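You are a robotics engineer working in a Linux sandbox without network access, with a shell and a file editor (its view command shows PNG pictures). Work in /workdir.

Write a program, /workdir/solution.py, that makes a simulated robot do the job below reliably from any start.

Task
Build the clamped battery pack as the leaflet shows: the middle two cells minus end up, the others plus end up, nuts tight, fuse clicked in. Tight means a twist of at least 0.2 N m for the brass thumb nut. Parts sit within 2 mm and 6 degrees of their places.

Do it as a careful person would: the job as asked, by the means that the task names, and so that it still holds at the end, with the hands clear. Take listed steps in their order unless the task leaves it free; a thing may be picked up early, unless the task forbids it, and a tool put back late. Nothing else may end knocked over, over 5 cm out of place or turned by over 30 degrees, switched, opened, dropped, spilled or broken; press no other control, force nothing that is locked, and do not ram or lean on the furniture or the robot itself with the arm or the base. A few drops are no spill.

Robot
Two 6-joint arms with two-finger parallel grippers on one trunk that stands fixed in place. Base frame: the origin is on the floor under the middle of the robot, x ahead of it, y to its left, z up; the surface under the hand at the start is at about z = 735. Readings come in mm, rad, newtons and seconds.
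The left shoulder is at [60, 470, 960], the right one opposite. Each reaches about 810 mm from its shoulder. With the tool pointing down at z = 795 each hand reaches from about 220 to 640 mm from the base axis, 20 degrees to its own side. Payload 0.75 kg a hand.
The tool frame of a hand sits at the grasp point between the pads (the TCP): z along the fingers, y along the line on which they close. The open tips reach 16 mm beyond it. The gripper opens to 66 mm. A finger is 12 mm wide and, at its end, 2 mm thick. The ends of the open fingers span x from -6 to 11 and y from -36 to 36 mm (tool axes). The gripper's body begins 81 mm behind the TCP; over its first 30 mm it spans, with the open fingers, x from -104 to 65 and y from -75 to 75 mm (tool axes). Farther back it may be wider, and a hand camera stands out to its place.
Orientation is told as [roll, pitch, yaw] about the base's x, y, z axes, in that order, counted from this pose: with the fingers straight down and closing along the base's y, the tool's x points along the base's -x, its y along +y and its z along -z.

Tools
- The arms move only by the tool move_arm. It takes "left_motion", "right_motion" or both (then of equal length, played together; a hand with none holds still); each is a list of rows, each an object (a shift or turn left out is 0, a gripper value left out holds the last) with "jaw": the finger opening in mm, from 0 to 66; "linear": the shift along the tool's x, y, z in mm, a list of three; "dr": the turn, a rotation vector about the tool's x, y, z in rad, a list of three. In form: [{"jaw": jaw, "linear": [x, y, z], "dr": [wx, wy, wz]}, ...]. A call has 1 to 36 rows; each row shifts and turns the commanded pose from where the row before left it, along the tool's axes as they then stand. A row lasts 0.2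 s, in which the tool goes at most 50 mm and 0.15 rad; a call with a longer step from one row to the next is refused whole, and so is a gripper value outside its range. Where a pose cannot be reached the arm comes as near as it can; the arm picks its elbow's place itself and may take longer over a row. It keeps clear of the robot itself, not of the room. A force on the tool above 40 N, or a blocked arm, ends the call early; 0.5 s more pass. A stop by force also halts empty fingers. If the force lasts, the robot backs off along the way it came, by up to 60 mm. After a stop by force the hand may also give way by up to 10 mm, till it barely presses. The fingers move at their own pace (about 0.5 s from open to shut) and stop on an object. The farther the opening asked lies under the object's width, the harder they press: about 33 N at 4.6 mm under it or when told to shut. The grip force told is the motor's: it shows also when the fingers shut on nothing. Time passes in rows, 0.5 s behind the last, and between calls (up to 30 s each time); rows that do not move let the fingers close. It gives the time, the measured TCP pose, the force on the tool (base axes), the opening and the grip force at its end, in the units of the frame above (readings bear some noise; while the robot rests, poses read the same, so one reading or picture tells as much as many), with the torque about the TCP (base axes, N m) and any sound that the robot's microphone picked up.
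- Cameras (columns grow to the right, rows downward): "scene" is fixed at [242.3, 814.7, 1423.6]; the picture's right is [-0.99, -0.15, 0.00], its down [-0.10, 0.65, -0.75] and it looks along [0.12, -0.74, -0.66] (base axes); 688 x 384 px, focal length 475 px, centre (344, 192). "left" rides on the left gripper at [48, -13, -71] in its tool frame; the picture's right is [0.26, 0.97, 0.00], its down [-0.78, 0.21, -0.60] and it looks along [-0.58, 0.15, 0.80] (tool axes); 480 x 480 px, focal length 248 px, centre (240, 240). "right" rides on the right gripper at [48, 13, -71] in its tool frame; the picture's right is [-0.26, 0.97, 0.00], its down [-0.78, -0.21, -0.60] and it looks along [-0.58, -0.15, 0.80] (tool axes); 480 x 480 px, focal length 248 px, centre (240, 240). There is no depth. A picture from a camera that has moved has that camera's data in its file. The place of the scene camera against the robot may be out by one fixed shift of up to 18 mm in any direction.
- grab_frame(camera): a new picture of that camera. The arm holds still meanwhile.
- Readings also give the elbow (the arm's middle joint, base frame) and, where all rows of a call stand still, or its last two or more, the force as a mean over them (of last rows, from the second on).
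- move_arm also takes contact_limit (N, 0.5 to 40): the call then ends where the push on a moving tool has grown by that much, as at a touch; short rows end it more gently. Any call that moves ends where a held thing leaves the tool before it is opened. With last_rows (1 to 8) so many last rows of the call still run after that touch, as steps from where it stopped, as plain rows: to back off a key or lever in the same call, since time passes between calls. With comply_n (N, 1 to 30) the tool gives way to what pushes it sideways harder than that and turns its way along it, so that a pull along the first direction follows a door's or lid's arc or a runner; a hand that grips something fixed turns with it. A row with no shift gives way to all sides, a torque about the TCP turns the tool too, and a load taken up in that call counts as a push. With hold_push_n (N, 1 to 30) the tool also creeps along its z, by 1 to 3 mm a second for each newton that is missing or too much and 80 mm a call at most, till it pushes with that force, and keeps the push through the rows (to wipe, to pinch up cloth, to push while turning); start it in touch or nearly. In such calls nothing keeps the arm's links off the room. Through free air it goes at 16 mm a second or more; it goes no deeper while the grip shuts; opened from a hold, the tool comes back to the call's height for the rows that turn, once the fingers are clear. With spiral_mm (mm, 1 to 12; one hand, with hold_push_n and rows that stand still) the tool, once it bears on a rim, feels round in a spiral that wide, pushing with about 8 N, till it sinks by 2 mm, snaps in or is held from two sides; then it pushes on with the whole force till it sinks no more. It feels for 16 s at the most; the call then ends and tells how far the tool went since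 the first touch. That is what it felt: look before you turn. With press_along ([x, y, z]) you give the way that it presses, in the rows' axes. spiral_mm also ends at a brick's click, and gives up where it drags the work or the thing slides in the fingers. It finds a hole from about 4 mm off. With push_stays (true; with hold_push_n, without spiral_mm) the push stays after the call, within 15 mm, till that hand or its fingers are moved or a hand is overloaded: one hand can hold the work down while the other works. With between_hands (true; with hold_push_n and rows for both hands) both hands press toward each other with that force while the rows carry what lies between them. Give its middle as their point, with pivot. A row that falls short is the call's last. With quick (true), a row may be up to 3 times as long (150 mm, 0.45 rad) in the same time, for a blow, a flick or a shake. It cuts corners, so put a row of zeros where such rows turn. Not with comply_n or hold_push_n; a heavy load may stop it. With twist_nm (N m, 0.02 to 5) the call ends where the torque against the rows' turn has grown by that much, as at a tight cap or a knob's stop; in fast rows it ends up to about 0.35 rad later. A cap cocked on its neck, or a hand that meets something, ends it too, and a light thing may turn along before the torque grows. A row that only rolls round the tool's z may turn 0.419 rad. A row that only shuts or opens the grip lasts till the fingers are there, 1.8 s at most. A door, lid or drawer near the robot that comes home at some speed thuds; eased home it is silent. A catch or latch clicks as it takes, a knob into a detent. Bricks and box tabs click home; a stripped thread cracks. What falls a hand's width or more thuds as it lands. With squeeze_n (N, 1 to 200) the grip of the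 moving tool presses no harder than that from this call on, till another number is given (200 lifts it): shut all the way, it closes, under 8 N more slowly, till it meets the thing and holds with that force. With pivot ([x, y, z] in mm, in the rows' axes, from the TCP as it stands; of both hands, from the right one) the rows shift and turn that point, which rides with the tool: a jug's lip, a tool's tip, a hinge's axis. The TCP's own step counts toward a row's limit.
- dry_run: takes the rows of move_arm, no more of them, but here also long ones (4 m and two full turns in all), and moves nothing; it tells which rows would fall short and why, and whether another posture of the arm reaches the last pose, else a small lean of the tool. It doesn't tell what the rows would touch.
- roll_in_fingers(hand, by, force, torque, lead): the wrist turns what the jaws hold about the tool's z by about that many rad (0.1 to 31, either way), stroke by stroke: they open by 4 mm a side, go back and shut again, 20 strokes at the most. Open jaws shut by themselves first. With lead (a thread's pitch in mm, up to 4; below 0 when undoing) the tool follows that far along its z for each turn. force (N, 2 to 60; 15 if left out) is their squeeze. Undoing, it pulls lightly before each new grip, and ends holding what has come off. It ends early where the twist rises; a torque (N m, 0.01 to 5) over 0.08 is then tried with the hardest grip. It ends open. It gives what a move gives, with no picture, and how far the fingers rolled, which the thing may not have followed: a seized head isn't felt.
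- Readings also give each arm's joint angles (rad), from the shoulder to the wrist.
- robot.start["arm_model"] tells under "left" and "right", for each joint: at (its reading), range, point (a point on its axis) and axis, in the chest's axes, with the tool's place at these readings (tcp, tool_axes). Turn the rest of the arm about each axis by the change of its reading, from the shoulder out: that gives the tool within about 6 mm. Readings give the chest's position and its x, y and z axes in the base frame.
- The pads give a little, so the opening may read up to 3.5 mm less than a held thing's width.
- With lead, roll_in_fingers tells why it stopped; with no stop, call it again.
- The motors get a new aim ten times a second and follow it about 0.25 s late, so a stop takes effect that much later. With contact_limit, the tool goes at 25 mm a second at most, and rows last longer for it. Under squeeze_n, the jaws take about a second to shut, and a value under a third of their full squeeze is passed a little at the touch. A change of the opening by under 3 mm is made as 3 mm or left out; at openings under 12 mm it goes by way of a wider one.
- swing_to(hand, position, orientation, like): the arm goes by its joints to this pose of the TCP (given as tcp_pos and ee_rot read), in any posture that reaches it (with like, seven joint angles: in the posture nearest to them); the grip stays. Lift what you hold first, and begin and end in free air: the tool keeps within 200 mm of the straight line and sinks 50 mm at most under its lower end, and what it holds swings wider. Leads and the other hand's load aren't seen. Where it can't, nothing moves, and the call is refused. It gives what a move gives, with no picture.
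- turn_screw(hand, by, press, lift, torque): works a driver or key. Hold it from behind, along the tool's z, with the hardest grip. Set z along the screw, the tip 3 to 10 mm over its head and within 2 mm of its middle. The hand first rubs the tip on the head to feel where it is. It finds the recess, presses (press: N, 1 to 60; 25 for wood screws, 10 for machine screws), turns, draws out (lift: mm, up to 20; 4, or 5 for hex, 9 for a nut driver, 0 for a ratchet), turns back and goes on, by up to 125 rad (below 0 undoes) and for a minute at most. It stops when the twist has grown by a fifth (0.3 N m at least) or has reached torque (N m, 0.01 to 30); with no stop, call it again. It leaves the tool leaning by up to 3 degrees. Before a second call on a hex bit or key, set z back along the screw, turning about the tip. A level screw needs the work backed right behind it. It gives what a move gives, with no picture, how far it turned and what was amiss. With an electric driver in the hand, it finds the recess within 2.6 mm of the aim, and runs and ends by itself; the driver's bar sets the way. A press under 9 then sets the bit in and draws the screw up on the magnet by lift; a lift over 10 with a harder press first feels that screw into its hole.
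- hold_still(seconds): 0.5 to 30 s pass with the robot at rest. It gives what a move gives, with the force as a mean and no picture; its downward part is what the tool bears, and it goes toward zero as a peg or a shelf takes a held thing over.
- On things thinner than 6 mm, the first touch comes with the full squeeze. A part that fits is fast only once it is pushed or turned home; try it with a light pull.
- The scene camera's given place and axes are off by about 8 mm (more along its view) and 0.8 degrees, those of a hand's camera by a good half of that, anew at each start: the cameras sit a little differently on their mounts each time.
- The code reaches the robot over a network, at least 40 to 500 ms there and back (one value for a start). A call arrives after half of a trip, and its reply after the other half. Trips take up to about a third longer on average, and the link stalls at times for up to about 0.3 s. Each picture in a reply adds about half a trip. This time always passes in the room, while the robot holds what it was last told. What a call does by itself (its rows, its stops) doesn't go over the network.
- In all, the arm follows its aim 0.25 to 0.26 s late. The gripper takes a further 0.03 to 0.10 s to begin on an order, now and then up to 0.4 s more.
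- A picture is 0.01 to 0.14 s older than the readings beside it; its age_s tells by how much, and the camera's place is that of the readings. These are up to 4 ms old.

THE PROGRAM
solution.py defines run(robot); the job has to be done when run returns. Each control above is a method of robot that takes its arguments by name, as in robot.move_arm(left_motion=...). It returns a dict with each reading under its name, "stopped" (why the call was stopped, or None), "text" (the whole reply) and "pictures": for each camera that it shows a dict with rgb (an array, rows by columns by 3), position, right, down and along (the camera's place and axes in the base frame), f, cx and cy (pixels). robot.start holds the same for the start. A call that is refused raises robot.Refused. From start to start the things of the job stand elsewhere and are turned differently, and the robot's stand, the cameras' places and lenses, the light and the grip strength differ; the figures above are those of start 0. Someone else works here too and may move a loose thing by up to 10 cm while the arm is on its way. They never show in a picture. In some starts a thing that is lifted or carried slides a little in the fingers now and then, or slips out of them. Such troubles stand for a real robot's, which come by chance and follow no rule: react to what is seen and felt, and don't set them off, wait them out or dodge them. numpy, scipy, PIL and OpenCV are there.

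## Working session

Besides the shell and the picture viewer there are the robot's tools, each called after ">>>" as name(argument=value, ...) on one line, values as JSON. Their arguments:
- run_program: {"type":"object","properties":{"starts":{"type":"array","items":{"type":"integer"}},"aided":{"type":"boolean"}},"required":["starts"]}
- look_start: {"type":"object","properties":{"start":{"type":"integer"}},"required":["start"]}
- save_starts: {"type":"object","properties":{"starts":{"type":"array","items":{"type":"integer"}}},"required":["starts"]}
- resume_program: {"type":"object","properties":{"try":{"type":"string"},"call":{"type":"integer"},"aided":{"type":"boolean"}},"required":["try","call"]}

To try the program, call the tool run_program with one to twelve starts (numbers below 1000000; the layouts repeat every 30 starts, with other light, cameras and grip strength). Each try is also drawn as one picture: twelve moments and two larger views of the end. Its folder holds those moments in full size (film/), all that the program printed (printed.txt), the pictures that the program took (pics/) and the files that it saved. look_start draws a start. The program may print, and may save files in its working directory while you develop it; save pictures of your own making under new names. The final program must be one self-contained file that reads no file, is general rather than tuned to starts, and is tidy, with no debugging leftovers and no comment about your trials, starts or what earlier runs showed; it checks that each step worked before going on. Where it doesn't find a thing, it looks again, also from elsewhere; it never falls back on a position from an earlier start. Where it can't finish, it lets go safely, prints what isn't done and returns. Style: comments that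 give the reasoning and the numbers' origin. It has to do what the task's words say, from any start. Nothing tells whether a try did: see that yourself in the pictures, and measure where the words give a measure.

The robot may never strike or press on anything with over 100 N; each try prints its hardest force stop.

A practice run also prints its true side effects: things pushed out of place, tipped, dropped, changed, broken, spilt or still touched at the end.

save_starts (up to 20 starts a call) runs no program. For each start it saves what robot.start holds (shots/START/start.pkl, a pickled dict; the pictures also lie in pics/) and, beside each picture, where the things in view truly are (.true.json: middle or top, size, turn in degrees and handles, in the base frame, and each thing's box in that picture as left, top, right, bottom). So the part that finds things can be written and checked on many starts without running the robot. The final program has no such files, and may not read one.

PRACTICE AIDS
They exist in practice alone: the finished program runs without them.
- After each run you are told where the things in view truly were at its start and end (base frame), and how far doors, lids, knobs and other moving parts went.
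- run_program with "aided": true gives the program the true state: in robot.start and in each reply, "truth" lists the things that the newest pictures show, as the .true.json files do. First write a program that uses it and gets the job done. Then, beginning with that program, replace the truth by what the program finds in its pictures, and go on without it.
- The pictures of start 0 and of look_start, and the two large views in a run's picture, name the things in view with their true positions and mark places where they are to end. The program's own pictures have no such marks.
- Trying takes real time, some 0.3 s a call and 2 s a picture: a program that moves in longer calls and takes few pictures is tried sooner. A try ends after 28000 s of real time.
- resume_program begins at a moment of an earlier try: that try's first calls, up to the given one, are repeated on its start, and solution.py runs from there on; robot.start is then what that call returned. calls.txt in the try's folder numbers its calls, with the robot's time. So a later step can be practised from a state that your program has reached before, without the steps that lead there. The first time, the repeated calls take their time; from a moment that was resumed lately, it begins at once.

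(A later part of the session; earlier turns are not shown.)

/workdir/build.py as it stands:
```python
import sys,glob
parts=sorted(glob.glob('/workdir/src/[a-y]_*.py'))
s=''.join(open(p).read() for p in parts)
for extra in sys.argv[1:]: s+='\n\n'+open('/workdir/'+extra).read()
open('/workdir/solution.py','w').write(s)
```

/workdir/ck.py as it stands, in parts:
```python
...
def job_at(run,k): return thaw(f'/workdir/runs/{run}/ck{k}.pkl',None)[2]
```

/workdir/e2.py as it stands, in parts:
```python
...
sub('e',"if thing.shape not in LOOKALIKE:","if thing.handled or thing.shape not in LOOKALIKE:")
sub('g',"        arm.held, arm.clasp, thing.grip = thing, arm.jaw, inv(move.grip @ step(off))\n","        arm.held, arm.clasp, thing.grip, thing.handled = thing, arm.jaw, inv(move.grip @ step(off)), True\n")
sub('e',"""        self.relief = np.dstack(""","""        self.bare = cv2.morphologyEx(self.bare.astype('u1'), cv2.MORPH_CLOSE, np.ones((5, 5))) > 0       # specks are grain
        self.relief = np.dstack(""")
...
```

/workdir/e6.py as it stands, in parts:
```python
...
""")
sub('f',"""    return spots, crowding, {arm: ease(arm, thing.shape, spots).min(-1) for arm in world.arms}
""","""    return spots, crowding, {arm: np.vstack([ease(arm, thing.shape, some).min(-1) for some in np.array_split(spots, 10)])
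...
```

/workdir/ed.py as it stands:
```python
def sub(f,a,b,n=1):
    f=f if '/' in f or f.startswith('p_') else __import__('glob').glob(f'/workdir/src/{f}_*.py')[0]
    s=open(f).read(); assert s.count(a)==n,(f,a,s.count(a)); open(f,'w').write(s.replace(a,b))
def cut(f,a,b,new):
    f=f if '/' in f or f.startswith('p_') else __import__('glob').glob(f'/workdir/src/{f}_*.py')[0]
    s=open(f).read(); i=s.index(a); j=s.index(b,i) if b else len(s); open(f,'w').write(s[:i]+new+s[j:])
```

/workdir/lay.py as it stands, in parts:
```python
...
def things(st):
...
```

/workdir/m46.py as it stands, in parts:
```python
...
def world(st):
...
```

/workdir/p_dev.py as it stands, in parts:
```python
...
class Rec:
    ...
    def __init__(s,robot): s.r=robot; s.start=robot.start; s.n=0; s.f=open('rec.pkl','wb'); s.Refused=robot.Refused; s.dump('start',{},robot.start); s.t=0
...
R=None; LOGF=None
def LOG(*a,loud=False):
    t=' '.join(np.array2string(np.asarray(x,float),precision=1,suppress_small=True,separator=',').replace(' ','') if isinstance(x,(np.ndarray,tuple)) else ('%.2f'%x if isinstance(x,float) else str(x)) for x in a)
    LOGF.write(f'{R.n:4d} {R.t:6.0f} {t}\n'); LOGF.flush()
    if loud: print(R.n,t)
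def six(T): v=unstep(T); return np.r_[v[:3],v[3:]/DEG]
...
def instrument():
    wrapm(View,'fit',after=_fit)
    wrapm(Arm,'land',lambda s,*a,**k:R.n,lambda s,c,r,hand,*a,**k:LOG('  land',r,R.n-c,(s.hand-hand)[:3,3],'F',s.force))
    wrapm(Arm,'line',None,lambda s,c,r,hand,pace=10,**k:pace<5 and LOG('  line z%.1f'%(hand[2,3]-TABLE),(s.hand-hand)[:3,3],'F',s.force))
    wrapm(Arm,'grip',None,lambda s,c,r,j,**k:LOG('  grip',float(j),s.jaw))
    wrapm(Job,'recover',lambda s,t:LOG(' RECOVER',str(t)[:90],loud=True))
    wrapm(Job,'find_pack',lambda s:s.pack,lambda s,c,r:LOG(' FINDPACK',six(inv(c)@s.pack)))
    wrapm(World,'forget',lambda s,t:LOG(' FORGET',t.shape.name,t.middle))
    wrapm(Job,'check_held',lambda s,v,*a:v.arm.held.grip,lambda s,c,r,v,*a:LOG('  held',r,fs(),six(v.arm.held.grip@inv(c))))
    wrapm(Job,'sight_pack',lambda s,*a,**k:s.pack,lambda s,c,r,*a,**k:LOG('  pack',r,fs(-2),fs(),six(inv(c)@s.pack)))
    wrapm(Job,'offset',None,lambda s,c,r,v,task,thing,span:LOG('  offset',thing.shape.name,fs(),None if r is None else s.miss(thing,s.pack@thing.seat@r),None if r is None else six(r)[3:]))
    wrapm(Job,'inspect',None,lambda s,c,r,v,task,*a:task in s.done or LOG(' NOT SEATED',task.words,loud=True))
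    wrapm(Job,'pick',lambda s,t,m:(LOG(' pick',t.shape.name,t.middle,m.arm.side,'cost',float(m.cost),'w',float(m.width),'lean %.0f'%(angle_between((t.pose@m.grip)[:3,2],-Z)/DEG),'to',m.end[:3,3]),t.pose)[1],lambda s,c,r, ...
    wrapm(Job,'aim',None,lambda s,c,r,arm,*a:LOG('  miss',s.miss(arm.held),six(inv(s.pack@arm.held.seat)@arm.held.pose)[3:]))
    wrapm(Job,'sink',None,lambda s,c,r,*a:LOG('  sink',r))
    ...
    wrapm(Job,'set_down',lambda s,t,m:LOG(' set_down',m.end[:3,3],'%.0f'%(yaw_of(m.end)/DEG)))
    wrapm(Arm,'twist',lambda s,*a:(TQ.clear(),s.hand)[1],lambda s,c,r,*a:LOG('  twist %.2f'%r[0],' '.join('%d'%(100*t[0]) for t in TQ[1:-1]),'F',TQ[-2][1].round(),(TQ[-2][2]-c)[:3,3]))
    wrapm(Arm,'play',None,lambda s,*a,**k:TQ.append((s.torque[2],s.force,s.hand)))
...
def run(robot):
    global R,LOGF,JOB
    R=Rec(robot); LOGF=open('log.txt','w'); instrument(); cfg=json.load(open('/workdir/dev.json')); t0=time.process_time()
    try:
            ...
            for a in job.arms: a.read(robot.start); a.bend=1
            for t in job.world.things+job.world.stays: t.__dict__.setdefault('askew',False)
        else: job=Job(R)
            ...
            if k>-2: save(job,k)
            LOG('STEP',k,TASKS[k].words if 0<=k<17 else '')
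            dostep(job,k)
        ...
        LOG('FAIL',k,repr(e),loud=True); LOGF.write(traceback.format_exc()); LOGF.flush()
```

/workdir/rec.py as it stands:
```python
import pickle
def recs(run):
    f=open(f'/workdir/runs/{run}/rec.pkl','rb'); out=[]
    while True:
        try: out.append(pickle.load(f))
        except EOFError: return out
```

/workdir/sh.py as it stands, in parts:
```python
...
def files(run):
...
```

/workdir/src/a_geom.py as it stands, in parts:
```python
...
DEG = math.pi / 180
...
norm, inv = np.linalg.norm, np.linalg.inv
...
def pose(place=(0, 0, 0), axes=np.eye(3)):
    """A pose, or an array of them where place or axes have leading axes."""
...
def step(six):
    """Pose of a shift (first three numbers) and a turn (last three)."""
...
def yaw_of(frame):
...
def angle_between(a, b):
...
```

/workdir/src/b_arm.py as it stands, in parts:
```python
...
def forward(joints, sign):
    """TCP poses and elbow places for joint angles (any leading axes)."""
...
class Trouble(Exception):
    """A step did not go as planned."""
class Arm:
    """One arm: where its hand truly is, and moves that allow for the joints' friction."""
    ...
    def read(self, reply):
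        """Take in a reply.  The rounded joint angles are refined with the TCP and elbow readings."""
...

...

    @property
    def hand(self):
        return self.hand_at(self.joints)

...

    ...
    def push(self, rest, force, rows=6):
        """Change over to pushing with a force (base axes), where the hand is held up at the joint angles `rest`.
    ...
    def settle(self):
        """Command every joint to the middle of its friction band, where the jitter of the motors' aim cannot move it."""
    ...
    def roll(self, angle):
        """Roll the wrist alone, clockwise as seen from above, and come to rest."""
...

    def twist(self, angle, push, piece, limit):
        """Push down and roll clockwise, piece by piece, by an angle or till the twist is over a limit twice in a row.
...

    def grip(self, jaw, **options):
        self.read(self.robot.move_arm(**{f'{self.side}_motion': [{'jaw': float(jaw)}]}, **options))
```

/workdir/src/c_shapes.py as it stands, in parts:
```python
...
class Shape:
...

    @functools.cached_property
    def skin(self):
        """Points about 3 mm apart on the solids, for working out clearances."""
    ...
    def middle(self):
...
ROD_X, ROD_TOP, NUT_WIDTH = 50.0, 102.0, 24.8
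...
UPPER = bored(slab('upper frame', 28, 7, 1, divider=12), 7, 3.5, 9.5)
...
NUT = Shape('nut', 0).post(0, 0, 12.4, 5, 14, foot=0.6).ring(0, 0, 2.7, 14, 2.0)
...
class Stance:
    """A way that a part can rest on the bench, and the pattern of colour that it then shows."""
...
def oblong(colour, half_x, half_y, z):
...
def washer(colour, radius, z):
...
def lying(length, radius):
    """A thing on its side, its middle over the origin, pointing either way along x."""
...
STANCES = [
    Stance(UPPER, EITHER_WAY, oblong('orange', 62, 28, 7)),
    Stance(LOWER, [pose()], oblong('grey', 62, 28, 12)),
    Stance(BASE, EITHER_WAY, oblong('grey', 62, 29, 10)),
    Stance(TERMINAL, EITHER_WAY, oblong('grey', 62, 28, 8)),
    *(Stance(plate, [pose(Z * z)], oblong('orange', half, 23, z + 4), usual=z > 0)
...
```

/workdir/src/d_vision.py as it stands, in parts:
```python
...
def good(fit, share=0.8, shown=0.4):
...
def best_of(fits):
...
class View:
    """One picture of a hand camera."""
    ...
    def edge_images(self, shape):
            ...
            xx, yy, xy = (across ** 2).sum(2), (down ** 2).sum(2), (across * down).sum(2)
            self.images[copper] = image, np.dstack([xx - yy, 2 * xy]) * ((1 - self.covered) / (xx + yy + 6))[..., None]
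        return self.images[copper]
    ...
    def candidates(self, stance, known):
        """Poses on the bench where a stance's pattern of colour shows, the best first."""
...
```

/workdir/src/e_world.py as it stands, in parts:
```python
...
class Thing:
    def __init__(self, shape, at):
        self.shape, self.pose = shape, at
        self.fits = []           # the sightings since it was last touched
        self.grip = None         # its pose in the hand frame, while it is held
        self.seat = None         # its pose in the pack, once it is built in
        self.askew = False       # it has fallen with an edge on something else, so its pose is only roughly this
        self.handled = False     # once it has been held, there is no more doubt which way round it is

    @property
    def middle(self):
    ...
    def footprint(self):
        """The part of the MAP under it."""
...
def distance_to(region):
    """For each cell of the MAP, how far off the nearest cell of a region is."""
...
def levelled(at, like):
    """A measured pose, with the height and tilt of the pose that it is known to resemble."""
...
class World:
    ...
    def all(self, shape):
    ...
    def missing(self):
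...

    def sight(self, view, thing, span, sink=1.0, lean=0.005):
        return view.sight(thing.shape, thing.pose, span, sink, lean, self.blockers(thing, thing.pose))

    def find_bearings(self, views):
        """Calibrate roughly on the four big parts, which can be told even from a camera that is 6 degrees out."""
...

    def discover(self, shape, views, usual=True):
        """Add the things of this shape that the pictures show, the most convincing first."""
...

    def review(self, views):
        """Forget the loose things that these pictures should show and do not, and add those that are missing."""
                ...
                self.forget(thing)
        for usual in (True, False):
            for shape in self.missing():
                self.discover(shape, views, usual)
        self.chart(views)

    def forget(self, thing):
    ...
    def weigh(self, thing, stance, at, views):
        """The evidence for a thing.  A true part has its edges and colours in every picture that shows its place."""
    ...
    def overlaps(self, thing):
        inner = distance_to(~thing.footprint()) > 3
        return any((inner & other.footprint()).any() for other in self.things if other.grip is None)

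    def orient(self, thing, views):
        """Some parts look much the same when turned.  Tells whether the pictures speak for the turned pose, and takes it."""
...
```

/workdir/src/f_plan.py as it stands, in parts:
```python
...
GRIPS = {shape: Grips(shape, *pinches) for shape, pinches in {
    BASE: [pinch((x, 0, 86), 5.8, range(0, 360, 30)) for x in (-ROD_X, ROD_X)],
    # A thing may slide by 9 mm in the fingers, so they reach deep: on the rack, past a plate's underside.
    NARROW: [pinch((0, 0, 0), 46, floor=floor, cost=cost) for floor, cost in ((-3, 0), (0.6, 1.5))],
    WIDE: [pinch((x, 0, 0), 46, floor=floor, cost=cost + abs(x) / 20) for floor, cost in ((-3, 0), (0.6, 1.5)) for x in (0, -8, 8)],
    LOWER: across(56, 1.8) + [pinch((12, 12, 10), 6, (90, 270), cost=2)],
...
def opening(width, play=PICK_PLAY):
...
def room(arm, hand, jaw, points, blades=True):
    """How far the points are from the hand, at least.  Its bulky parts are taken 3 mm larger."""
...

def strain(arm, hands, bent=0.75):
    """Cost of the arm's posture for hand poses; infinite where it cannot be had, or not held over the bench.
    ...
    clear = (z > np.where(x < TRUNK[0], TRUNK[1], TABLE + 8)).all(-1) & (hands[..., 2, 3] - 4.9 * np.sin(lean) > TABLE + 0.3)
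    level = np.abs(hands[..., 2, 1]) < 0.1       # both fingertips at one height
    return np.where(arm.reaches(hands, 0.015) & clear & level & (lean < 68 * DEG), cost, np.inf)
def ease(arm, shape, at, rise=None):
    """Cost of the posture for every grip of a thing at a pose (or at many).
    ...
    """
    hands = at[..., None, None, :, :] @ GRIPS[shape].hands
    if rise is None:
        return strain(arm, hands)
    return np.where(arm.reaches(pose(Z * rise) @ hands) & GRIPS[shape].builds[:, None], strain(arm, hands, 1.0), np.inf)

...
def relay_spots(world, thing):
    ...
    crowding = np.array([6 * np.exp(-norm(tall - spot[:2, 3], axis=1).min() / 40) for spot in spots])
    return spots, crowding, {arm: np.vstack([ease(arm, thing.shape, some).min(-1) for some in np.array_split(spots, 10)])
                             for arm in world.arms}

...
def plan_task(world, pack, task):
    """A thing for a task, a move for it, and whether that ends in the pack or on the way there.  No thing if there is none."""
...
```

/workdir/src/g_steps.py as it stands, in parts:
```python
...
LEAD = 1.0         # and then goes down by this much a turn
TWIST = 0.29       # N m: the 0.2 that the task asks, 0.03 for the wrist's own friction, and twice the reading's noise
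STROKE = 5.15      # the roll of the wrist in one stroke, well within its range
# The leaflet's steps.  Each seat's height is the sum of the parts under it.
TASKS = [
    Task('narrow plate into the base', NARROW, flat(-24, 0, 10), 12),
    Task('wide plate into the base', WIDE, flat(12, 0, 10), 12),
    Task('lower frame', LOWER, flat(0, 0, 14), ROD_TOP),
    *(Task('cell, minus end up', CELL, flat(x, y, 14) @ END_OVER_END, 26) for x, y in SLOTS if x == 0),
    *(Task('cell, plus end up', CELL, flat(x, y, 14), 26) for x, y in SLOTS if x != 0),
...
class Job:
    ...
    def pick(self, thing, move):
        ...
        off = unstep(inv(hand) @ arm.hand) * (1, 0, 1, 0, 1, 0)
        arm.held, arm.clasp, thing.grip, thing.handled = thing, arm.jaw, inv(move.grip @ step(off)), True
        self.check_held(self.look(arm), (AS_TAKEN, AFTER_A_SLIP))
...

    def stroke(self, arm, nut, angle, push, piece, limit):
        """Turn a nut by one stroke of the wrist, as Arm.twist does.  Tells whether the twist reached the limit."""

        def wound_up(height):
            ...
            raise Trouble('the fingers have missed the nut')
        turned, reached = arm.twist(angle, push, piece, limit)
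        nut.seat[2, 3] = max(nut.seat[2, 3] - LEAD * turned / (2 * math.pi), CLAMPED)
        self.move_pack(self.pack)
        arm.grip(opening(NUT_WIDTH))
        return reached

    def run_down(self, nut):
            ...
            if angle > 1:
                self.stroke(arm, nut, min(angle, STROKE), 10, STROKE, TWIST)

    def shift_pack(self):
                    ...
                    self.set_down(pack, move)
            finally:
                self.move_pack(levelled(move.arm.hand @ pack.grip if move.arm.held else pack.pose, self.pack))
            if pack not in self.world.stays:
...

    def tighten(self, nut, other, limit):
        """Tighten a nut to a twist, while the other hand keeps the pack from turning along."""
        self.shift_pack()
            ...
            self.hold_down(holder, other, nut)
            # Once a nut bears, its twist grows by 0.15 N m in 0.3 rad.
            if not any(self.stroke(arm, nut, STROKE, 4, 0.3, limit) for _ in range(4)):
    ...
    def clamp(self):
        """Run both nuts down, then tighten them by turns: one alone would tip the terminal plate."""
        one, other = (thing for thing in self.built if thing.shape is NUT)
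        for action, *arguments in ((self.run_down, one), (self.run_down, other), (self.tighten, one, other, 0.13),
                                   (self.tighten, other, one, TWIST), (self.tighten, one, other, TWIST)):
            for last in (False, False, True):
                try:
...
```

```bash
cd /workdir; grep -n "RECOVER\|FAIL\|SEARCH\|NOT SEATED" runs/03[34]_*/log.txt | cut -c6-140 | grep -v "nut does not\|fingers have missed" ; sed -n '/^class Stance/,$p' src/c_*.py; cat rp.py ck.py
```

```text
033_start14/log.txt:10:  62     96 FAIL 0 Trouble('no hand can take the narrow plate')
033_start15/log.txt:240: 336    693  NOT SEATED cell, plus end up
033_start15/log.txt:358: 475    971  NOT SEATED cell, minus end up
033_start15/log.txt:364: 475    971  NOT SEATED cell, minus end up
033_start15/log.txt:374: 485   1005  NOT SEATED cell, minus end up
033_start15/log.txt:375: 485   1005  SEARCH cell
033_start15/log.txt:376: 548   1190 FAIL 12 Trouble('a cell is nowhere to be seen')
033_start16/log.txt:8:  62    101  SEARCH cell
033_start16/log.txt:351: 471    940  NOT SEATED cell, minus end up
033_start16/log.txt:357: 471    940  NOT SEATED cell, minus end up
033_start16/log.txt:367: 481    972  NOT SEATED cell, minus end up
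033_start16/log.txt:368: 481    972  SEARCH cell
033_start16/log.txt:369: 549   1174 FAIL 12 Trouble('a cell is nowhere to be seen')
033_start17/log.txt:195: 279    554  RECOVER the left arm stopped in row 11 (left hand): the held thing left the tool; the commanded po
033_start17/log.txt:203: 295    604  NOT SEATED cell, plus end up
033_start17/log.txt:204: 295    604  SEARCH cell
033_start17/log.txt:262: 370    785  SEARCH sleeve
033_start17/log.txt:384: 516   1084  NOT SEATED cell, minus end up
033_start17/log.txt:390: 516   1084  NOT SEATED cell, minus end up
033_start17/log.txt:400: 526   1118  NOT SEATED cell, minus end up
033_start17/log.txt:401: 526   1118  SEARCH cell
033_start17/log.txt:402: 587   1296 FAIL 12 Trouble('a cell is nowhere to be seen')
033_start18/log.txt:239: 328    671  NOT SEATED cell, plus end up
033_start18/log.txt:361: 461    934  NOT SEATED cell, minus end up
033_start18/log.txt:367: 461    934  NOT SEATED cell, minus end up
033_start18/log.txt:377: 471    968  NOT SEATED cell, minus end up
033_start18/log.txt:378: 471    968  SEARCH cell
033_start18/log.txt:379: 537   1177 FAIL 12 Trouble('a cell is nowhere to be seen')
033_start19/log.txt:104: 197    426  NOT SEATED wide plate into the base
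033_start19/log.txt:433: 588   1252  NOT SEATED cell, minus end up
033_start19/log.txt:439: 588   1252  NOT SEATED cell, minus end up
033_start19/log.txt:449: 598   1282  NOT SEATED cell, minus end up
033_start19/log.txt:450: 598   1282  SEARCH cell
033_start19/log.txt:451: 656   1461 FAIL 12 Trouble('a cell is nowhere to be seen')
034_start20/log.txt:8:  62    105  SEARCH cell
034_start20/log.txt:617:1068   2239 FAIL 17 Trouble('the pack is nowhere to be seen')
034_start21/log.txt:24:  86    179  RECOVER the left arm stopped in row 4 (left hand): the held thing left the tool; the commanded pos
034_start21/log.txt:27:  92    195  SEARCH narrow plate
034_start21/log.txt:112: 237    420  RECOVER the wide plate cannot be held still over its seat
034_start21/log.txt:119: 249    455  SEARCH wide plate
034_start21/log.txt:465: 642   1110  RECOVER the left arm stopped in row 12 (left hand): the held thing left the tool; the commanded po
034_start21/log.txt:468: 648   1124  SEARCH terminal plate
034_start22/log.txt:446: 573   1132  RECOVER the right arm stopped in row 4 (right hand): the held thing left the tool; the commanded p
034_start22/log.txt:449: 581   1155  SEARCH nut
034_start22/log.txt:753:1242   2483 FAIL 18 Trouble('no hand can take the fuse')
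034_start23/log.txt:8:  62    108  SEARCH cell
034_start23/log.txt:424: 565   1096  NOT SEATED wide plate into the upper frame
034_start24/log.txt:8:  62    101  SEARCH cell
034_start24/log.txt:492: 647   1211  SEARCH nut
034_start24/log.txt:493: 655   1234 FAIL 16 Trouble('no hand can take the nut')
034_start25/log.txt:300: 391    765  RECOVER the left arm stopped in row 11 (left hand): the held thing left the tool; the commanded po
034_start25/log.txt:303: 399    788  SEARCH upper frame
034_start25/log.txt:304: 462    974 FAIL 11 Trouble('a upper frame is nowhere to be seen')
class Stance:
    """A way that a part can rest on the bench, and the pattern of colour that it then shows."""

    def __init__(self, shape, rests, pattern, usual=True):
        self.shape, self.rests = shape, rests      # its possible poses in the pattern's frame
        self.pattern = pattern                     # (colour, height, points, weight); weight below 0: not this colour
        self.usual = usual                         # False: only after a fall
        self.round = shape.ends == 0 and rests[0][2, 2] > 0.5


def oblong(colour, half_x, half_y, z):
    def rim(grow):
        corners = np.array([(1, 1), (-1, 1), (-1, -1), (1, -1), (1, 1)]) * (half_x + grow, half_y + grow)
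        return np.vstack([np.linspace(a, b, 11)[1::2] for a, b in zip(corners, corners[1:])])
    return [(colour, z, rim(-2.5), 0.5), (colour, z, rim(3), -0.5)]


def circle(radius):
    return about(2, np.linspace(0, 2 * math.pi, 12, endpoint=False))[:, :2, 0] * radius


def washer(colour, radius, z):
    return [(colour, z, circle(0.68 * radius), 0.5), (colour, z, circle(0.5), -0.25),
            (colour, z, circle(radius + 3), -0.25)]


def standing_cell(floor, in_block):
    """A bright cap over a purple side, with or without the block's grey round it."""
    return [('white', floor + 65, circle(4.5), 0.3), ('white', floor + 65, circle(9.5), -0.2),
            *(('purple', floor + z, np.zeros((1, 2)), 0.1) for z in (24, 32, 40)),
            ('grey', BLOCK_TOP, circle(14), 0.2 if in_block else -0.2)]


def lying(length, radius):
    """A thing on its side, its middle over the origin, pointing either way along x."""
    return [pose(Z * radius, rot(Z * turn) @ rot(Y * 90 * DEG) @ rot(Z * 90 * DEG)) @ pose(-Z * length / 2)
            for turn in (0, math.pi)]


EITHER_WAY = [pose(), flat(0, 0, 0, math.pi)]
END_OVER_END = pose(Z * 65, rot(X * math.pi))                # of a cell
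LOOKALIKE = {BASE: EITHER_WAY[1], UPPER: EITHER_WAY[1], TERMINAL: EITHER_WAY[1], CELL: END_OVER_END,
             WIDE: flat(0, 0, 0, 90 * DEG)}
RACK, BLOCK_FLOOR, BLOCK_TOP, FUSE_STAND = 12, 4, 20, 6      # how high the rack, cell block and stand carry their parts
WELL = Shape('cell block').solid((-21, -21, 0), (21, 21, BLOCK_TOP))
STAND = Shape('fuse stand').solid((-16, -7, -FUSE_STAND), (16, 7, 9))       # in the fuse's frame
STANCES = [
    Stance(UPPER, EITHER_WAY, oblong('orange', 62, 28, 7)),
    Stance(LOWER, [pose()], oblong('grey', 62, 28, 12)),
    Stance(BASE, EITHER_WAY, oblong('grey', 62, 29, 10)),
    Stance(TERMINAL, EITHER_WAY, oblong('grey', 62, 28, 8)),
    *(Stance(plate, [pose(Z * z)], oblong('orange', half, 23, z + 4), usual=z > 0)
      for plate, half in ((WIDE, 22.5), (NARROW, 10.5)) for z in (RACK, 0)),
    Stance(CELL, [pose(Z * BLOCK_FLOOR), pose(Z * BLOCK_FLOOR) @ END_OVER_END], standing_cell(BLOCK_FLOOR, True)),
    Stance(CELL, [pose(), END_OVER_END], standing_cell(0, False)),
    Stance(CELL, lying(65, 9)[:1], oblong('purple', 29, 9, 9), usual=False),
    Stance(SLEEVE, [pose()], washer('white', 8, 46)),
    Stance(SLEEVE, lying(46, 8)[:1], oblong('white', 23, 8, 8), usual=False),
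    Stance(NUT, [pose()], washer('yellow', 12.4, 14)),
    Stance(FUSE, [pose(Z * FUSE_STAND)], oblong('yellow', 14.5, 4.5, FUSE_STAND + 30)),
    Stance(FUSE, lying(40, 4.5), oblong('yellow', 10, 14.5, 9)),
    Stance(PACK, EITHER_WAY, oblong('grey', 62, 28, 91)),
]


def finger_edges(jaw):
    """The fingers' edges that their own camera sees against the bench, in the hand frame."""
    shape = Shape('fingers')
    for side in (1, -1):
        for start, end, weight, gap in (((4.8, 0, 0), (-4.9, 0, 0), 1, 1),
                                        ((-4.9, 0, 0), (-26.7, 6.05, -60.7), 1, 2),
                                        ((4.8, 2.03, 0), (12.7, 19.1, -39), 1, 1.5),
                                        ((-2, 2, -19.5), (-21, 7.4, -71.7), 0.5, 2)):
            shape.line(*(np.add(p, Y * jaw / 2) * (1, side, 1) for p in (start, end)), X, -Z, weight, gap)
    return shape


def finger_hulls(jaw):
    """Corners of the convex pieces of both fingers: tapered blade, knuckle and carriage."""
    pieces = [[(x, y, 0) for x in (-4.9, 4.8) for y in (0, 2)]
              + [(x, y, z) for x, z in ((16.1, -55.7), (-28.5, -65.7)) for y in (5, 26.5)],
              [(x, y, z) for x, z in ((16.1, -54.7), (26, -62), (26.5, -71), (20, -85), (-33.5, -85), (-33.5, -70),
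                                      (-26.5, -60.7)) for y in (5, 27)]]
    return [(np.array(piece) + Y * jaw / 2) * (1, side, 1) for piece in pieces for side in (1, -1)]
"""replay(run,k0,k1): rerun the run's own solution.py on its recorded replies; gives namespace and views"""
import glob,pickle,os,cv2,numpy as np,io
from rec import recs
from mont import mont
np.set_printoptions(suppress=True,linewidth=200,precision=2)
def replay(run,k0,k1=None,src=None):
    d=f'/workdir/runs/{run}'; G={}; exec(compile(open(src or d+'/solution.py').read(),'sol','exec'),G); RR=recs(run)
    pics=[p for p in sorted(glob.glob(d+'/pics/*.png'),key=lambda p:int(os.path.basename(p).split('_')[0])) if not os.path.basename(p).startswith('000')]
    grabs=[r for r in RR if r[1]=='grab_frame']; pics=pics[-len(grabs):]; files={r[0]:p for r,p in zip(grabs,pics)}; by={r[0]:r for r in RR}
    class F:
        Refused=Exception; n=0; t=0; start=RR[0][3]
        def __getattr__(s,name):
            def call(**kw):
                s.n+=1; n,nm,k,rep=by[s.n]; assert nm==name,(s.n,nm,name); s.t=rep.get('t',s.t)
                for c,p in rep['pictures'].items(): p['rgb']=cv2.imread(files[n])[...,::-1].copy()
                return rep
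            return call
    R=G['R']=F(); G['LOGF']=io.StringIO(); G['instrument'](); V={}
    def keep(s,c,r,arm): V[R.n]=r; r.cam=r.camera; r.held=arm.held and (arm.held.shape,arm.held.grip); r.file=files[R.n]
    G['wrapm'](G['Job'],'look',after=keep)
    if k0==-2: job=G['Job'](R)
    else: k,R.n,job=G['thaw'](f'{d}/ck{k0}.pkl',R)
    try:
        for k in range(k0,k1 if k1 is not None else k0+1): G['dostep'](job,k) if 'dostep' in G else job.survey() if k==-2 else job.place_base() if k==-1 else job.do(G['TASKS'][k])
    except Exception as e: print('ended',repr(e))
    return G,job,V
COL=[(0,255,0),(255,0,255),(0,200,255),(255,255,0),(255,0,0)]
def show(v,which=None,size=600,crop=None,dots=True):
    items=[x for x in getattr(v,'drawn',[]) if x[1] and (which is None or x[0].name in which)]
    UV=[v.outline(sh,f.place,bl)[1] for sh,f,bl in items]
    if crop is None and UV:
        uv=np.vstack(UV); lo,hi=uv.min(0)-10,uv.max(0)+10; side=(hi-lo).max(); lo=(lo+hi-side)/2
    elif crop in(None,0): lo,side=np.zeros(2),480
    else: lo,side=np.array(crop[:2]),crop[2]
    M=np.array([[-1,0,lo[0]+side],[0,-1,lo[1]+side]])*(size/side); im=cv2.warpAffine(v.rgb,M,(size,size),flags=cv2.INTER_CUBIC)
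    for k,uv in enumerate(UV if dots else []):
        for p in uv@M[:,:2].T+M[:,2]: cv2.circle(im,tuple((p*16).astype(int)),14,COL[k%5],-1,cv2.LINE_AA,4)
    return im
def sheet(V,ns,cols=3,size=520,out='v/a.png',**k): mont([show(V[n],size=size,**k) for n in ns],ns,out,cols,size)
def keep(run,V): pickle.dump({n:dict(rgb=v.rgb,f=v.focal,c=v.centre,joints=v.joints,jaw=v.jaw,err=v.arm.errors,mount=v.arm.mount,wood=v.arm.wood,side=v.arm.side,held=v.held and (v.held[0].name,v.held[1]),drawn=[(s.name,f and f.place,[(o.name,p) for o,p in b]) for s,f,b in getattr(v,'drawn',[])]) for n,v in V.items()},open(f'/workdir/v/V_{run}.pkl','wb'))
"""load a checkpoint into the CURRENT source"""
from lib import *
exec(open('/workdir/p_dev.py').read().split('class Rec:')[0]); 
class Rec: pass
def job_at(run,k): return thaw(f'/workdir/runs/{run}/ck{k}.pkl',None)[2]
```

```bash
cd /workdir; sed -n '1,/^class Stance/p' src/c_*.py | sed -n '95,200p'; cat lib.py | head -60; cat sh.py tr.py
```

```text
        """Points about 3 mm apart on the solids, for working out clearances."""
        span = lambda low, high: np.linspace(low, high, int((high - low) / 3) + 2)
        parts = []
        for low, high in self.boxes:
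            points = grid(*map(span, low, high))
            parts.append(points[((points == low) | (points == high))[:, :2].any(1) | (points[:, 2] == high[2])])
        for x, y, radius, low, high, _ in self.posts:
            angle, z = grid(span(0, 2 * math.pi * radius)[1:] / radius, span(low, high)).T
            parts.append(np.c_[x + radius * np.cos(angle), y + radius * np.sin(angle), z])
        return np.vstack(parts)

    def hulls(self):
        """The corners of each solid."""
        return [grid(*box.T) for box in self.boxes] + [
            np.array([(x + i, y + j, z) for i, j in circle(radius) for z in (low, high)])
            for x, y, radius, low, high, _ in self.posts]

    def middle(self):
        return (self.skin.min(0) + self.skin.max(0)) / 2


ROD_X, ROD_TOP, NUT_WIDTH = 50.0, 102.0, 24.8
SLOTS = [(x, y) for x in (-24.0, 0.0, 24.0) for y in (-12.0, 12.0)]


def slab(name, half_y, top, ends, divider=None):
    """One of the four big parts: 124 long with round corners, and perhaps two plate pockets in a 2 mm ridge."""
    shape = Shape(name, ends).box(62, half_y, 0, top, corner=5)
    if divider:
        ridge = top + 2
        shape.edges = shape.edges[(np.abs(shape.edges[:, 0]) > 42) | (shape.edges[:, 2] < 1)]
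        for side in (1, -1):
            shape.line((-40, 28.1 * side, ridge), (40, 28.1 * side, ridge), Y * side, Z)
            shape.line((divider + 0.6 * side, -24, ridge), (divider + 0.6 * side, 24, ridge), weight=0.5)
            shape.solid((-41, 26.1 * side - 2, top), (41, 26.1 * side + 2, ridge))
            shape.solid((38.4 * side - 2.6, -28, top), (38.4 * side + 2.6, 28, ridge))
        shape.rectangle(0, 0, 35.7, 24.1, ridge, 0.3, 2.5)
    return shape


def bored(shape, top, rod_hole, cell_hole=None):
    for x in (-ROD_X, ROD_X):
        shape.ring(x, 0, rod_hole, top)
    for x, y in SLOTS if cell_hole else ():
        shape.ring(x, y, cell_hole, top)
    return shape


def labelled(shape, top):
    """The red plus label and the black minus label."""
    return shape.rectangle(51, -19, 8, 5, top).rectangle(-51, -19, 8, 5, top)


def with_rods(shape):
    for x in (-ROD_X, ROD_X):
        shape.post(x, 0, 2.9, 10, ROD_TOP - 1, weight=0.6, foot=0, top=0.5).ring(x, 0, 1.9, ROD_TOP, 0.5)      # chamfered
    return shape


BASE = with_rods(labelled(slab('base', 29, 10, 1, divider=-12), 10))
BASE.edges[BASE.edges[:, 2] == 0, 2] = 2       # its sides end 2 mm over the bench
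LOWER = bored(slab('lower frame', 28, 12, 2), 12, 4.1, 10)
UPPER = bored(slab('upper frame', 28, 7, 1, divider=12), 7, 3.5, 9.5)
TERMINAL = bored(labelled(slab('terminal plate', 28, 8, 1), 8), 8, 3.5)
TERMINAL.box(17, 7, 8, 19, foot=1, gap=1.5).rectangle(0, 0, 11.2, 2, 19, 0.5)      # the fuse holder and its slot
TERMINAL.post(24, 18.5, 4.3, 8, 15, top=0.3).post(-24, 18.5, 4.3, 8, 15, top=0.3)
NARROW = Shape('narrow plate', crease=0.15).box(10.5, 23, 0, 4, corner=2, foot=1, gap=1.5)
WIDE = Shape('wide plate', crease=0.15).box(22.5, 23, 0, 4, corner=2, foot=1, gap=1.5)
CELL = Shape('cell', 0).post(0, 0, 9, 0.8, 64.5, weight=0.6, foot=0.6, top=0)       # z points to its plus end
CELL.ring(0, 0, 7.35, 0.1, 2.0, -Z).ring(0, 0, 9, 9.3, 1.5, None)                   # the minus cap and the black band
CELL.ring(0, 0, 9, 63, 0.6, None).ring(0, 0, 7.95, 64.5, 2.0).ring(0, 0, 3.45, 65.2, 0.7)      # the plus cap
SLEEVE = Shape('sleeve', 0).post(0, 0, 8, 0, 46).ring(0, 0, 3.3, 46).ring(0, 0, 3.3, 0, face=-Z)
NUT = Shape('nut', 0).post(0, 0, 12.4, 5, 14, foot=0.6).ring(0, 0, 2.7, 14, 2.0)
NUT.post(0, 0, 7, 0, 5, weight=0.2, foot=0, top=0)
FUSE = Shape('fuse').box(14.3, 4.35, 10, 30, foot=0.7, gap=1.5)
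FUSE.box(4.1, 0.5, 0, 10, foot=1, gap=1.5, x=6).box(4.1, 0.5, 0, 10, foot=1, gap=1.5, x=-6)
RODS = with_rods(Shape('rods'))
PACK = Shape('pack', 1).solid((-62, -28, 0), (62, 28, 91)).solid((-17, -7, 91), (17, 7, 102))       # as it is carried
PACK.post(ROD_X, 0, 12.4, 96, 106, 0, 0, 0).post(-ROD_X, 0, 12.4, 96, 106, 0, 0, 0)
PACK.edges = TERMINAL.edges + np.eye(13)[2] * 83       # what shows of it is the terminal plate
SLABS, PLATES = (BASE, LOWER, UPPER, TERMINAL), (NARROW, WIDE)
COUNTS = {BASE: 1, LOWER: 1, UPPER: 1, TERMINAL: 1, WIDE: 2, NARROW: 2, CELL: 6, SLEEVE: 2, NUT: 2, FUSE: 1}


class Stance:
import glob,pickle,sys,time
exec(compile(''.join(open(p).read() for p in sorted(glob.glob('/workdir/src/[a-y]_*.py'))),'/workdir/solution.py','exec'))
from mont import mont
from scipy.spatial import cKDTree
np.set_printoptions(suppress=True,linewidth=200)
class Fake:
    start=None
def fake_arm(side):
    a=Arm.__new__(Arm); a.side=side; a.sign=1 if side=='left' else -1; a.errors=np.zeros(14); a.mount=None; a.held=None; return a
def mkview(a,d):
    a.joints=d['q']; a.jaw=d['jaw']; return View(d['pic'],a)
def draw(v,items,size=480,crop=True,col=(0,255,0)):
    uv=np.vstack([v.outline(sh,T)[1] for sh,T in items]+[np.zeros((0,2))])
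    if crop and len(uv):
        lo,hi=uv.min(0)-10,uv.max(0)+10; side=(hi-lo).max(); lo=(lo+hi-side)/2
    else: lo,side=np.zeros(2),480
    M=np.array([[-1,0,lo[0]+side],[0,-1,lo[1]+side]])*(size/side); im=cv2.warpAffine(v.rgb,M,(size,size),flags=cv2.INTER_CUBIC)
    for p in uv@M[:,:2].T+M[:,2]: cv2.circle(im,tuple((p*16).astype(int)),12 if crop else 6,col,-1,cv2.LINE_AA,4)
    return im
SHP={'pack base':BASE,'lower cell frame':LOWER,'upper cell frame':UPPER,'terminal plate':TERMINAL,'narrow copper plate':NARROW,'wide copper plate':WIDE,'pack cell':CELL,'spacer sleeve':SLEEVE,'brass thumb nut':NUT}
def truths(D):
    S={}
    for d in D:
        for t in d.get('truth') or []:
            if t['name'] in SHP: S[t['name'],tuple(t['centre'])]=(SHP[t['name']],flat(*t['centre'][:2],t['foot_top_z'][0],t['yaw']*DEG))
    return list(S.values())
class Stay:
    def __init__(s,sh,p): s.shape,s.pose,s.fits=sh,p,[]
def load010(st):
    D=pickle.load(open(f'/workdir/runs/010_start{st}/log.pkl','rb'))[:-1]; M=pickle.load(open('/workdir/mounts010.pkl','rb'))
    A=[fake_arm(s) for s in('left','right')]
    for a in A: a.mount=M[st,a.side]
    return A,[mkview(A[d['side']=='right'],d) for d in D if d['tag']=='view'],truths(D)
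def setwood(A,V):
    for a in A:
        W=[]
        for v in V:
            if v.arm is a:
                c=carry(inv(v.camera),grid(np.arange(280,620,10),np.arange(0,350,10),[735])); uv=v.pixels(c); u=(uv[v.shows(uv)&(c[:,2]>10)]+.5).astype(int); W.append(v.smooth[u[:,1],u[:,0]])
        a.wood=np.median(np.log(np.vstack(W)+4),0).astype('f4')
BYNAME={s.name:s for s in COUNTS}
def world010(st):
    A,V,T=load010(st); e,th=pickle.load(open(f'/workdir/v/w{st}.pkl','rb')); W=World(A); W.things=[Thing(BYNAME[n],p) for n,p in th]
    for a,x in zip(A,e): a.errors=x
    setwood(A,V); P=np.array([W.all(sh)[0].pose[:2,3] for sh in SLABS]); Q=np.array([[p[:2,3] for s,p in T if s is sh][0] for sh in SLABS])
    p,q=P-P.mean(0),Q-Q.mean(0); a=math.atan2((q[:,0]*p[:,1]-q[:,1]*p[:,0]).sum(),(p*q).sum()); M=flat(*P.mean(0),0,a)@flat(*-Q.mean(0))
    return A,V,[(s,M@p) for s,p in T],W
def measure(make,d,items,rounds=4,free=None,sink=.7,lean=.004):
    """items: [view, pose(base frame), blockers]"""
    free=free or list(d)
    for _ in range(rounds):
        Hs=np.eye(len(free))*.3; gs=np.zeros(len(free)); sh=make(d); alt=[make({**d,k:d[k]+1e-5}) for k in free]; Q=[]
        for v,at,bl in items:
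            f=v.sight(sh,at,3,sink,lean,bl)
            if not good(f,.65,.4): continue
            T=f.place; eye=inv(T)[:3,3]; P,uv,n,W=v.outline(sh,T,[(o,inv(v.camera)@p) for o,p in bl]); allP=sh.samples(eye)[0]; idx=cKDTree(allP).query(P)[1]; off,c=v.seek_edges(sh,uv,n,2)
            AP=[a.samples(eye)[0] for a in alt]
            if any(len(a)!=len(allP) for a in AP): continue
            res=lambda P,T:(v.pixels(carry(T,P))*n).sum(1); r0=res(P,T)
            Jp=np.array([(res(a[idx],T)-r0)/1e-5 for a in AP]).T; Jt=np.array([(res(P,T@step(e*1e-5))-r0)/1e-5 for e in np.eye(6)]).T
import sys,glob,os,cv2,numpy as np
from rec import recs
from mont import mont
def files(run):
    d=f'/workdir/runs/{run}'; g=[r for r in recs(run) if r[1]=='grab_frame']
    p=sorted(glob.glob(d+'/pics/*.png'),key=lambda p:int(os.path.basename(p).split('_')[0])); p=[x for x in p if not os.path.basename(x).startswith('000')][-len(g):]
    return {r[0]:x for r,x in zip(g,p)}
if __name__=='__main__':
    # sh.py run n,n,n [x y side] [cols] : upright raw pictures
    F=files(sys.argv[1]); ns=[int(x) for x in sys.argv[2].split(',')]; ns=[min(F,key=lambda k:abs(k-n)) for n in ns]
    x,y,s=(int(v) for v in sys.argv[3:6]) if len(sys.argv)>5 else (0,0,480)
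    cols=int(sys.argv[6]) if len(sys.argv)>6 else min(len(ns),4 if len(ns)>6 else 3); size=min(520,1500//cols)
    mont([cv2.resize(cv2.imread(F[n])[::-1,::-1,::-1][y:y+s,x:x+s],(size,size),interpolation=cv2.INTER_CUBIC) for n in ns],ns,'v/a.png',cols,size)
"""tr.py run n,n word : truth at these calls"""
import sys
from rec import recs
R={r[0]:r for r in recs(sys.argv[1])}
for n in map(int,sys.argv[2].split(',')):
    T=R[n][3].get('truth') or []
    print(n,R[n][1],'; '.join(f"{t['name']} {t['centre']} y{t['yaw']} t{t['tilt']}" for t in T if any(w in t['name'] for w in sys.argv[3:])))
```

```bash
cd /workdir; export OMP_NUM_THREADS=1 OPENBLAS_NUM_THREADS=1; rm -rf src_bak3; cp -r src src_bak3; cat > e8.py <<'E'
from ed import *
# tightening
cut('b','    def twist(self, angle','    def grip(self, jaw','''    def twist(self, angle, push, piece, enough):
        """Push down and roll clockwise by an angle, piece by piece, till `enough` says so of the twist that is read.

        Gives the angle turned.
        """
        rest, count = self.joints, math.ceil(angle / piece)
        self.push(rest, -Z * push, 3)
        for _ in range(count):
            self.roll(angle / count)
            # Where one pad slips, the hand walks round the other; far off the axis, the reading is no twist of the thing's.
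            if norm(np.diff(forward(np.array([rest, self.joints]), self.sign)[0][:, :3, 3], axis=0)) > 6.5 or enough(self.torque[2]):
                break
        turned = self.sign * (rest - self.joints)[5]
        self.settle()       # else the hand would drop as the fingers open
        return turned

''')
sub('g','''    def stroke(self, arm, nut, angle, push, piece, limit):
        """Turn a nut by one stroke of the wrist, as Arm.twist does.  Tells whether the twist reached the limit."""
''','''    def stroke(self, arm, nut, angle, push, piece):
        """Turn a nut by one stroke of the wrist, as Arm.twist does, or till it is tight."""

        def tight(twist):
            nut.twists = sorted(nut.twists + [twist])[-2:]
            return nut.twists[0] >= TWIST
''')
sub('g','turned, reached = arm.twist(angle, push, piece, limit)','turned = arm.twist(angle, push, piece, tight)')
sub('g','''        arm.grip(opening(NUT_WIDTH))
        return reached
''','''        arm.grip(opening(NUT_WIDTH))
''')
sub('g','self.stroke(arm, nut, min(angle, STROKE), 10, STROKE, TWIST)','self.stroke(arm, nut, min(angle, STROKE), 10, STROKE)')
sub('g','''    def tighten(self, nut, other, limit):
        """Tighten a nut to a twist, while''','''    def tighten(self, nut, other):
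        """Tighten a nut, while''')
cut('g','            # Once a nut bears','        finally:\n            arm.grip(opening(NUT_WIDTH))','''            nut.twists = [0, 0]
            for _ in range(5):
                self.stroke(arm, nut, STROKE, 4, 0.26)       # once it bears, its twist grows by 0.13 N m in such a piece
                if nut.twists[0] >= TWIST:
                    return
            if nut.twists[0] < LEAST_TWIST:
                raise Trouble('a nut does not get tight')
''')
sub('g','''"""Run both nuts down, then tighten them by turns: one alone would tip the terminal plate."""''','''"""Run both nuts down before either is tightened, so that the terminal plate stays level."""''')
cut('g','        for action, *arguments in ((self.run_down','            for last in (False, False, True):','''        for action, *arguments in ((self.run_down, one), (self.run_down, other), (self.tighten, one, other), (self.tighten, other, one)):
''')
cut('g','TWIST = 0.29 ','STROKE =','''LEAST_TWIST = 0.25      # N m: the 0.2 that the task asks, and 0.05 that the wrist's own friction adds to the reading
TWIST = 0.30            # a reading scatters by 0.03, so two are wanted this high; the pads slip at 0.3 to 0.4
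''')
sub('e','''    def __init__(self, shape, at):
        self.shape, self.pose = shape, at
''','''    def __init__(self, shape, at, askew=False):
        self.shape, self.pose = shape, at
''')
sub('e',"        self.askew = False       # it has fallen with an edge on something else, so its pose is only roughly this\n",
"        self.askew = askew       # it has fallen onto something else, so its height and tilt are only roughly known\n")
sub('e',"which way round it is\n","which way round it is\n        self.twists = [0, 0]     # of a nut, the two highest that were read in turning it\n")
# askew
sub('e','''lean=0.005):
        return view.sight(''','''lean=0.005):
        if thing.askew:
            sink, lean = 4.0, 0.1
        return view.sight(''')
cut('e','    def discover(self, shape','    def review(self','''    def discover(self, shape, views, usual=True, askew=False):
        """Add the things of this shape that the pictures show, the most convincing first."""
        trials = []
        for stance in STANCES:
            for view in views if stance.shape is shape and (askew or stance.usual == usual) else ():
                for at in view.candidates(stance, self.things):
                    if askew and norm(at[:2, 3] - self.last_seen[shape][:2]) > 130:
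                        continue
                    if any(stance is other and norm(at[:2, 3] - spot) < 6 for _, other, spot, _ in trials):
                        continue
                    fits = {self.sight(view, Thing(shape, pose(Z * 5 * askew) @ at @ rest, askew), 6): rest for rest in stance.rests}
                    fit = best_of(fits)
                    if good(fit, 0.72, 0.3):
                        thing = Thing(shape, fit.pose if askew else levelled(fit.pose, at @ fits[fit]), askew)
                        at = thing.pose @ inv(fits[fit])
                        self.orient(thing, views)
                        trials.append((self.weigh(thing, stance, at, views), stance, at[:2, 3], thing))
        before = len(self.things)
        for weight, _, _, thing in sorted(trials, key=lambda trial: -trial[0]):
            if weight > 0.25 and shape in self.missing() and not self.overlaps(thing):
                self.things.append(thing)
                self.stays += [] if askew else [thing]
        if len(self.things) > before and shape in self.missing():       # the new ones explain what they hide
            self.discover(shape, views, usual, askew)

''')
sub('e','''        for usual in (True, False):
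            for shape in self.missing():
                self.discover(shape, views, usual)
''','''        for usual, askew in ((True, False), (False, False), (False, True)):
            for shape in self.missing():
                if not askew or shape in self.last_seen:
                    self.discover(shape, views, usual, askew)
''')
sub('e','''        inner = distance_to(~thing.footprint()) > 3
''','''        """Whether it would take up another thing's room.  One that lies askew may have its rim on another."""
        inner = distance_to(~thing.footprint())
        inner = inner > (0.8 * inner.max() if thing.askew else 3)
''')
sub('f','def strain(arm, hands, bent=0.75):','def strain(arm, hands, bent=0.75, askew=0.0):')
sub('f',"level = np.abs(hands[..., 2, 1]) < 0.1       # both fingertips at one height","level = np.abs(hands[..., 2, 1]) < 0.1 + askew       # both fingertips at one height, unless the thing lies askew")
sub('f','''    hands = at[..., None, None, :, :] @ GRIPS[shape].hands
    if rise is None:
        return strain(arm, hands)
''','''    if at.ndim == 3:       # one by one would be slow, all at once would fill the memory
        return np.vstack([ease(arm, shape, some[None], rise)[0] for some in np.array_split(at, len(at) // 20 + 1)])
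    hands = at[..., None, None, :, :] @ GRIPS[shape].hands
    if rise is None:
        return strain(arm, hands, askew=np.sort(np.abs(at[..., 2, :3]))[..., 1].max())
''')
sub('f','''{arm: np.vstack([ease(arm, thing.shape, some).min(-1) for some in np.array_split(spots, 10)])
                             for arm in world.arms}''','''{arm: ease(arm, thing.shape, spots).min(-1) for arm in world.arms}''')
sub('g',"arm.held, arm.clasp, thing.grip, thing.handled = thing, arm.jaw, inv(move.grip @ step(off)), True",
"arm.held, arm.clasp, thing.grip = thing, arm.jaw, inv(move.grip @ step(off))\n        thing.handled, thing.askew = True, False")
sub('c',"    Stance(NUT, [pose()], washer('yellow', 12.4, 14)),\n","    Stance(NUT, [pose()], washer('yellow', 12.4, 14)),\n    Stance(NUT, lying(19, 12.4), oblong('yellow', 6, 12.4, 12.4), usual=False),\n")
# memory
sub('d','''    @functools.cached_property
    def tint(self):''','''    @property
    def tint(self):''')
sub('d',"self.images[copper] = image, np.dstack([xx - yy, 2 * xy]) * ((1 - self.covered) / (xx + yy + 6))[..., None]",
"self.images = {copper: (image, np.dstack([xx - yy, 2 * xy]) * ((1 - self.covered) / (xx + yy + 6))[..., None])}")
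sub('p_dev.py',"LOGF.write(f'{R.n:4d} {R.t:6.0f} {t}\\n')","LOGF.write(f'{R.n:4d} {R.t:6.0f} {t}\\n')")
sub('p_dev.py',"LOG('STEP',k,TASKS[k].words if 0<=k<17 else '')","LOG('STEP',k,TASKS[k].words if 0<=k<17 else '','wall %d cpu %d'%(time.time()-w0,time.process_time()-t0))")
sub('p_dev.py',"t0=time.process_time()","t0=time.process_time(); w0=time.time()")
sub('p_dev.py',"LOG('  twist %.2f'%r[0],","LOG('  twist %.2f'%r,")
sub('p_dev.py',"t.__dict__.setdefault('askew',False)","t.__dict__.setdefault('askew',False); t.__dict__.setdefault('twists',[0,0])")
sub('p_dev.py',"print('calls',R.n,","print('wall',round(time.time()-w0),'calls',R.n,")
E
python3 e8.py; python3 build.py p_dev.py; cat > m48.py <<'E'
# askew test: replay 034/25's search pictures with the current source
from ck import *
from sh import files
from rec import recs
import resource
run='034_start25'; job=job_at(run,11); R={r[0]:r for r in recs(run)}; F=files(run)
W=job.world
for t in W.things+W.stays: t.askew=False
for a in job.arms: a.bend=1
def view(n):
    rep=R[n][3]; side=list(rep['pictures'])[0]; a=job.arms[side=='right']
    k=n
    while R[k][1]=='grab_frame': k-=1
    a.read(R[k][3]); p=dict(rep['pictures'][side]); p['rgb']=cv2.imread(F[n])[...,::-1].copy(); return View(p,a)
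ns=[n for n in F if 398<n<463]; print(ns)
up=W.all(UPPER)[0]; W.forget(up)
for i in range(0,len(ns)-1,2):
    V=[view(n) for n in ns[i+1:i+3]]; t0=time.time(); W.review(V); u=W.all(UPPER)
    print(ns[i+1:i+3],[s.name for s in W.missing()],round(time.time()-t0,1),[(t.middle.round(1),round(yaw_of(t.pose)/DEG),round(angle_between(t.pose[:3,2],Z)/DEG,1),t.askew) for t in u],[(t['centre'],t['yaw'],t['tilt']) for n in ns[i+1:i+2] for t in R[n][3]['truth'] if 'upper' in t['name']])
    if u:
        th,m,fin=plan_task(W,job.pack,TASKS[11]); print('  plan',m.cost,fin,m.arm.side,(m.start@m.grip).round(2)[:3]); W.things.remove(u[0])
E
python3 m48.py
```

```text
[399, 403, 406, 409, 412, 415, 419, 423, 427, 432, 435, 439, 442, 446, 449, 452, 455, 458, 462]
[403, 406] [] 3.5 [(array([572.2, 198.2, 743.2]), -99, 6.9, True)] [([576.0, 197.0, 744.0], -99.0, 7)]
  plan 2.6815787150851724 True left [[ -0.1   -0.98  -0.16 573.15]
 [ -0.94   0.15  -0.3  205.93]
 [  0.32   0.12  -0.94 741.05]]
[409, 412] [] 2.7 [(array([571.5, 198.6, 743.3]), -99, 7.2, True)] [([576.0, 197.0, 744.0], -99.0, 7)]
  plan 2.7013520418889083 True left [[ -0.1   -0.98  -0.16 572.46]
 [ -0.94   0.15  -0.3  206.33]
 [  0.32   0.12  -0.94 741.16]]
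[415, 419] [] 2.1 [(array([572. , 199.2, 743.2]), -99, 6.9, True)] [([576.0, 197.0, 744.0], -99.0, 7)]
  plan 2.592119722379807 True left [[ -0.13  -0.98  -0.14 572.89]
 [ -0.97   0.15  -0.17 207.4 ]
 [  0.19   0.12  -0.98 740.43]]
[423, 427] ['upper frame'] 1.0 [] [([576.0, 197.0, 744.0], -99.0, 7)]
[432, 435] [] 1.5 [(array([572.6, 199. , 744.6]), 81, 6.3, True)] [([576.0, 197.0, 744.0], -99.0, 7)]
  plan 2.2603649244611175 True left [[ -0.11  -0.98  -0.15 572.16]
 [ -0.94   0.15  -0.3  197.79]
 [  0.32   0.11  -0.94 742.65]]
[439, 442] [] 1.5 [(array([572.9, 197.8, 742.1]), -99, 7.2, True)] [([576.0, 197.0, 744.0], -99.0, 7)]
  plan 2.8931508388178617 True left [[ -0.1   -0.98  -0.17 573.77]
 [ -0.94   0.15  -0.3  205.51]
 [  0.32   0.12  -0.94 740.05]]
[446, 449] ['upper frame'] 0.5 [] [([576.0, 197.0, 744.0], -99.0, 7)]
[452, 455] ['upper frame'] 0.5 [] [([576.0, 197.0, 744.0], -99.0, 7)]
[458, 462] ['upper frame'] 0.5 [] [([576.0, 197.0, 744.0], -99.0, 7)]
```

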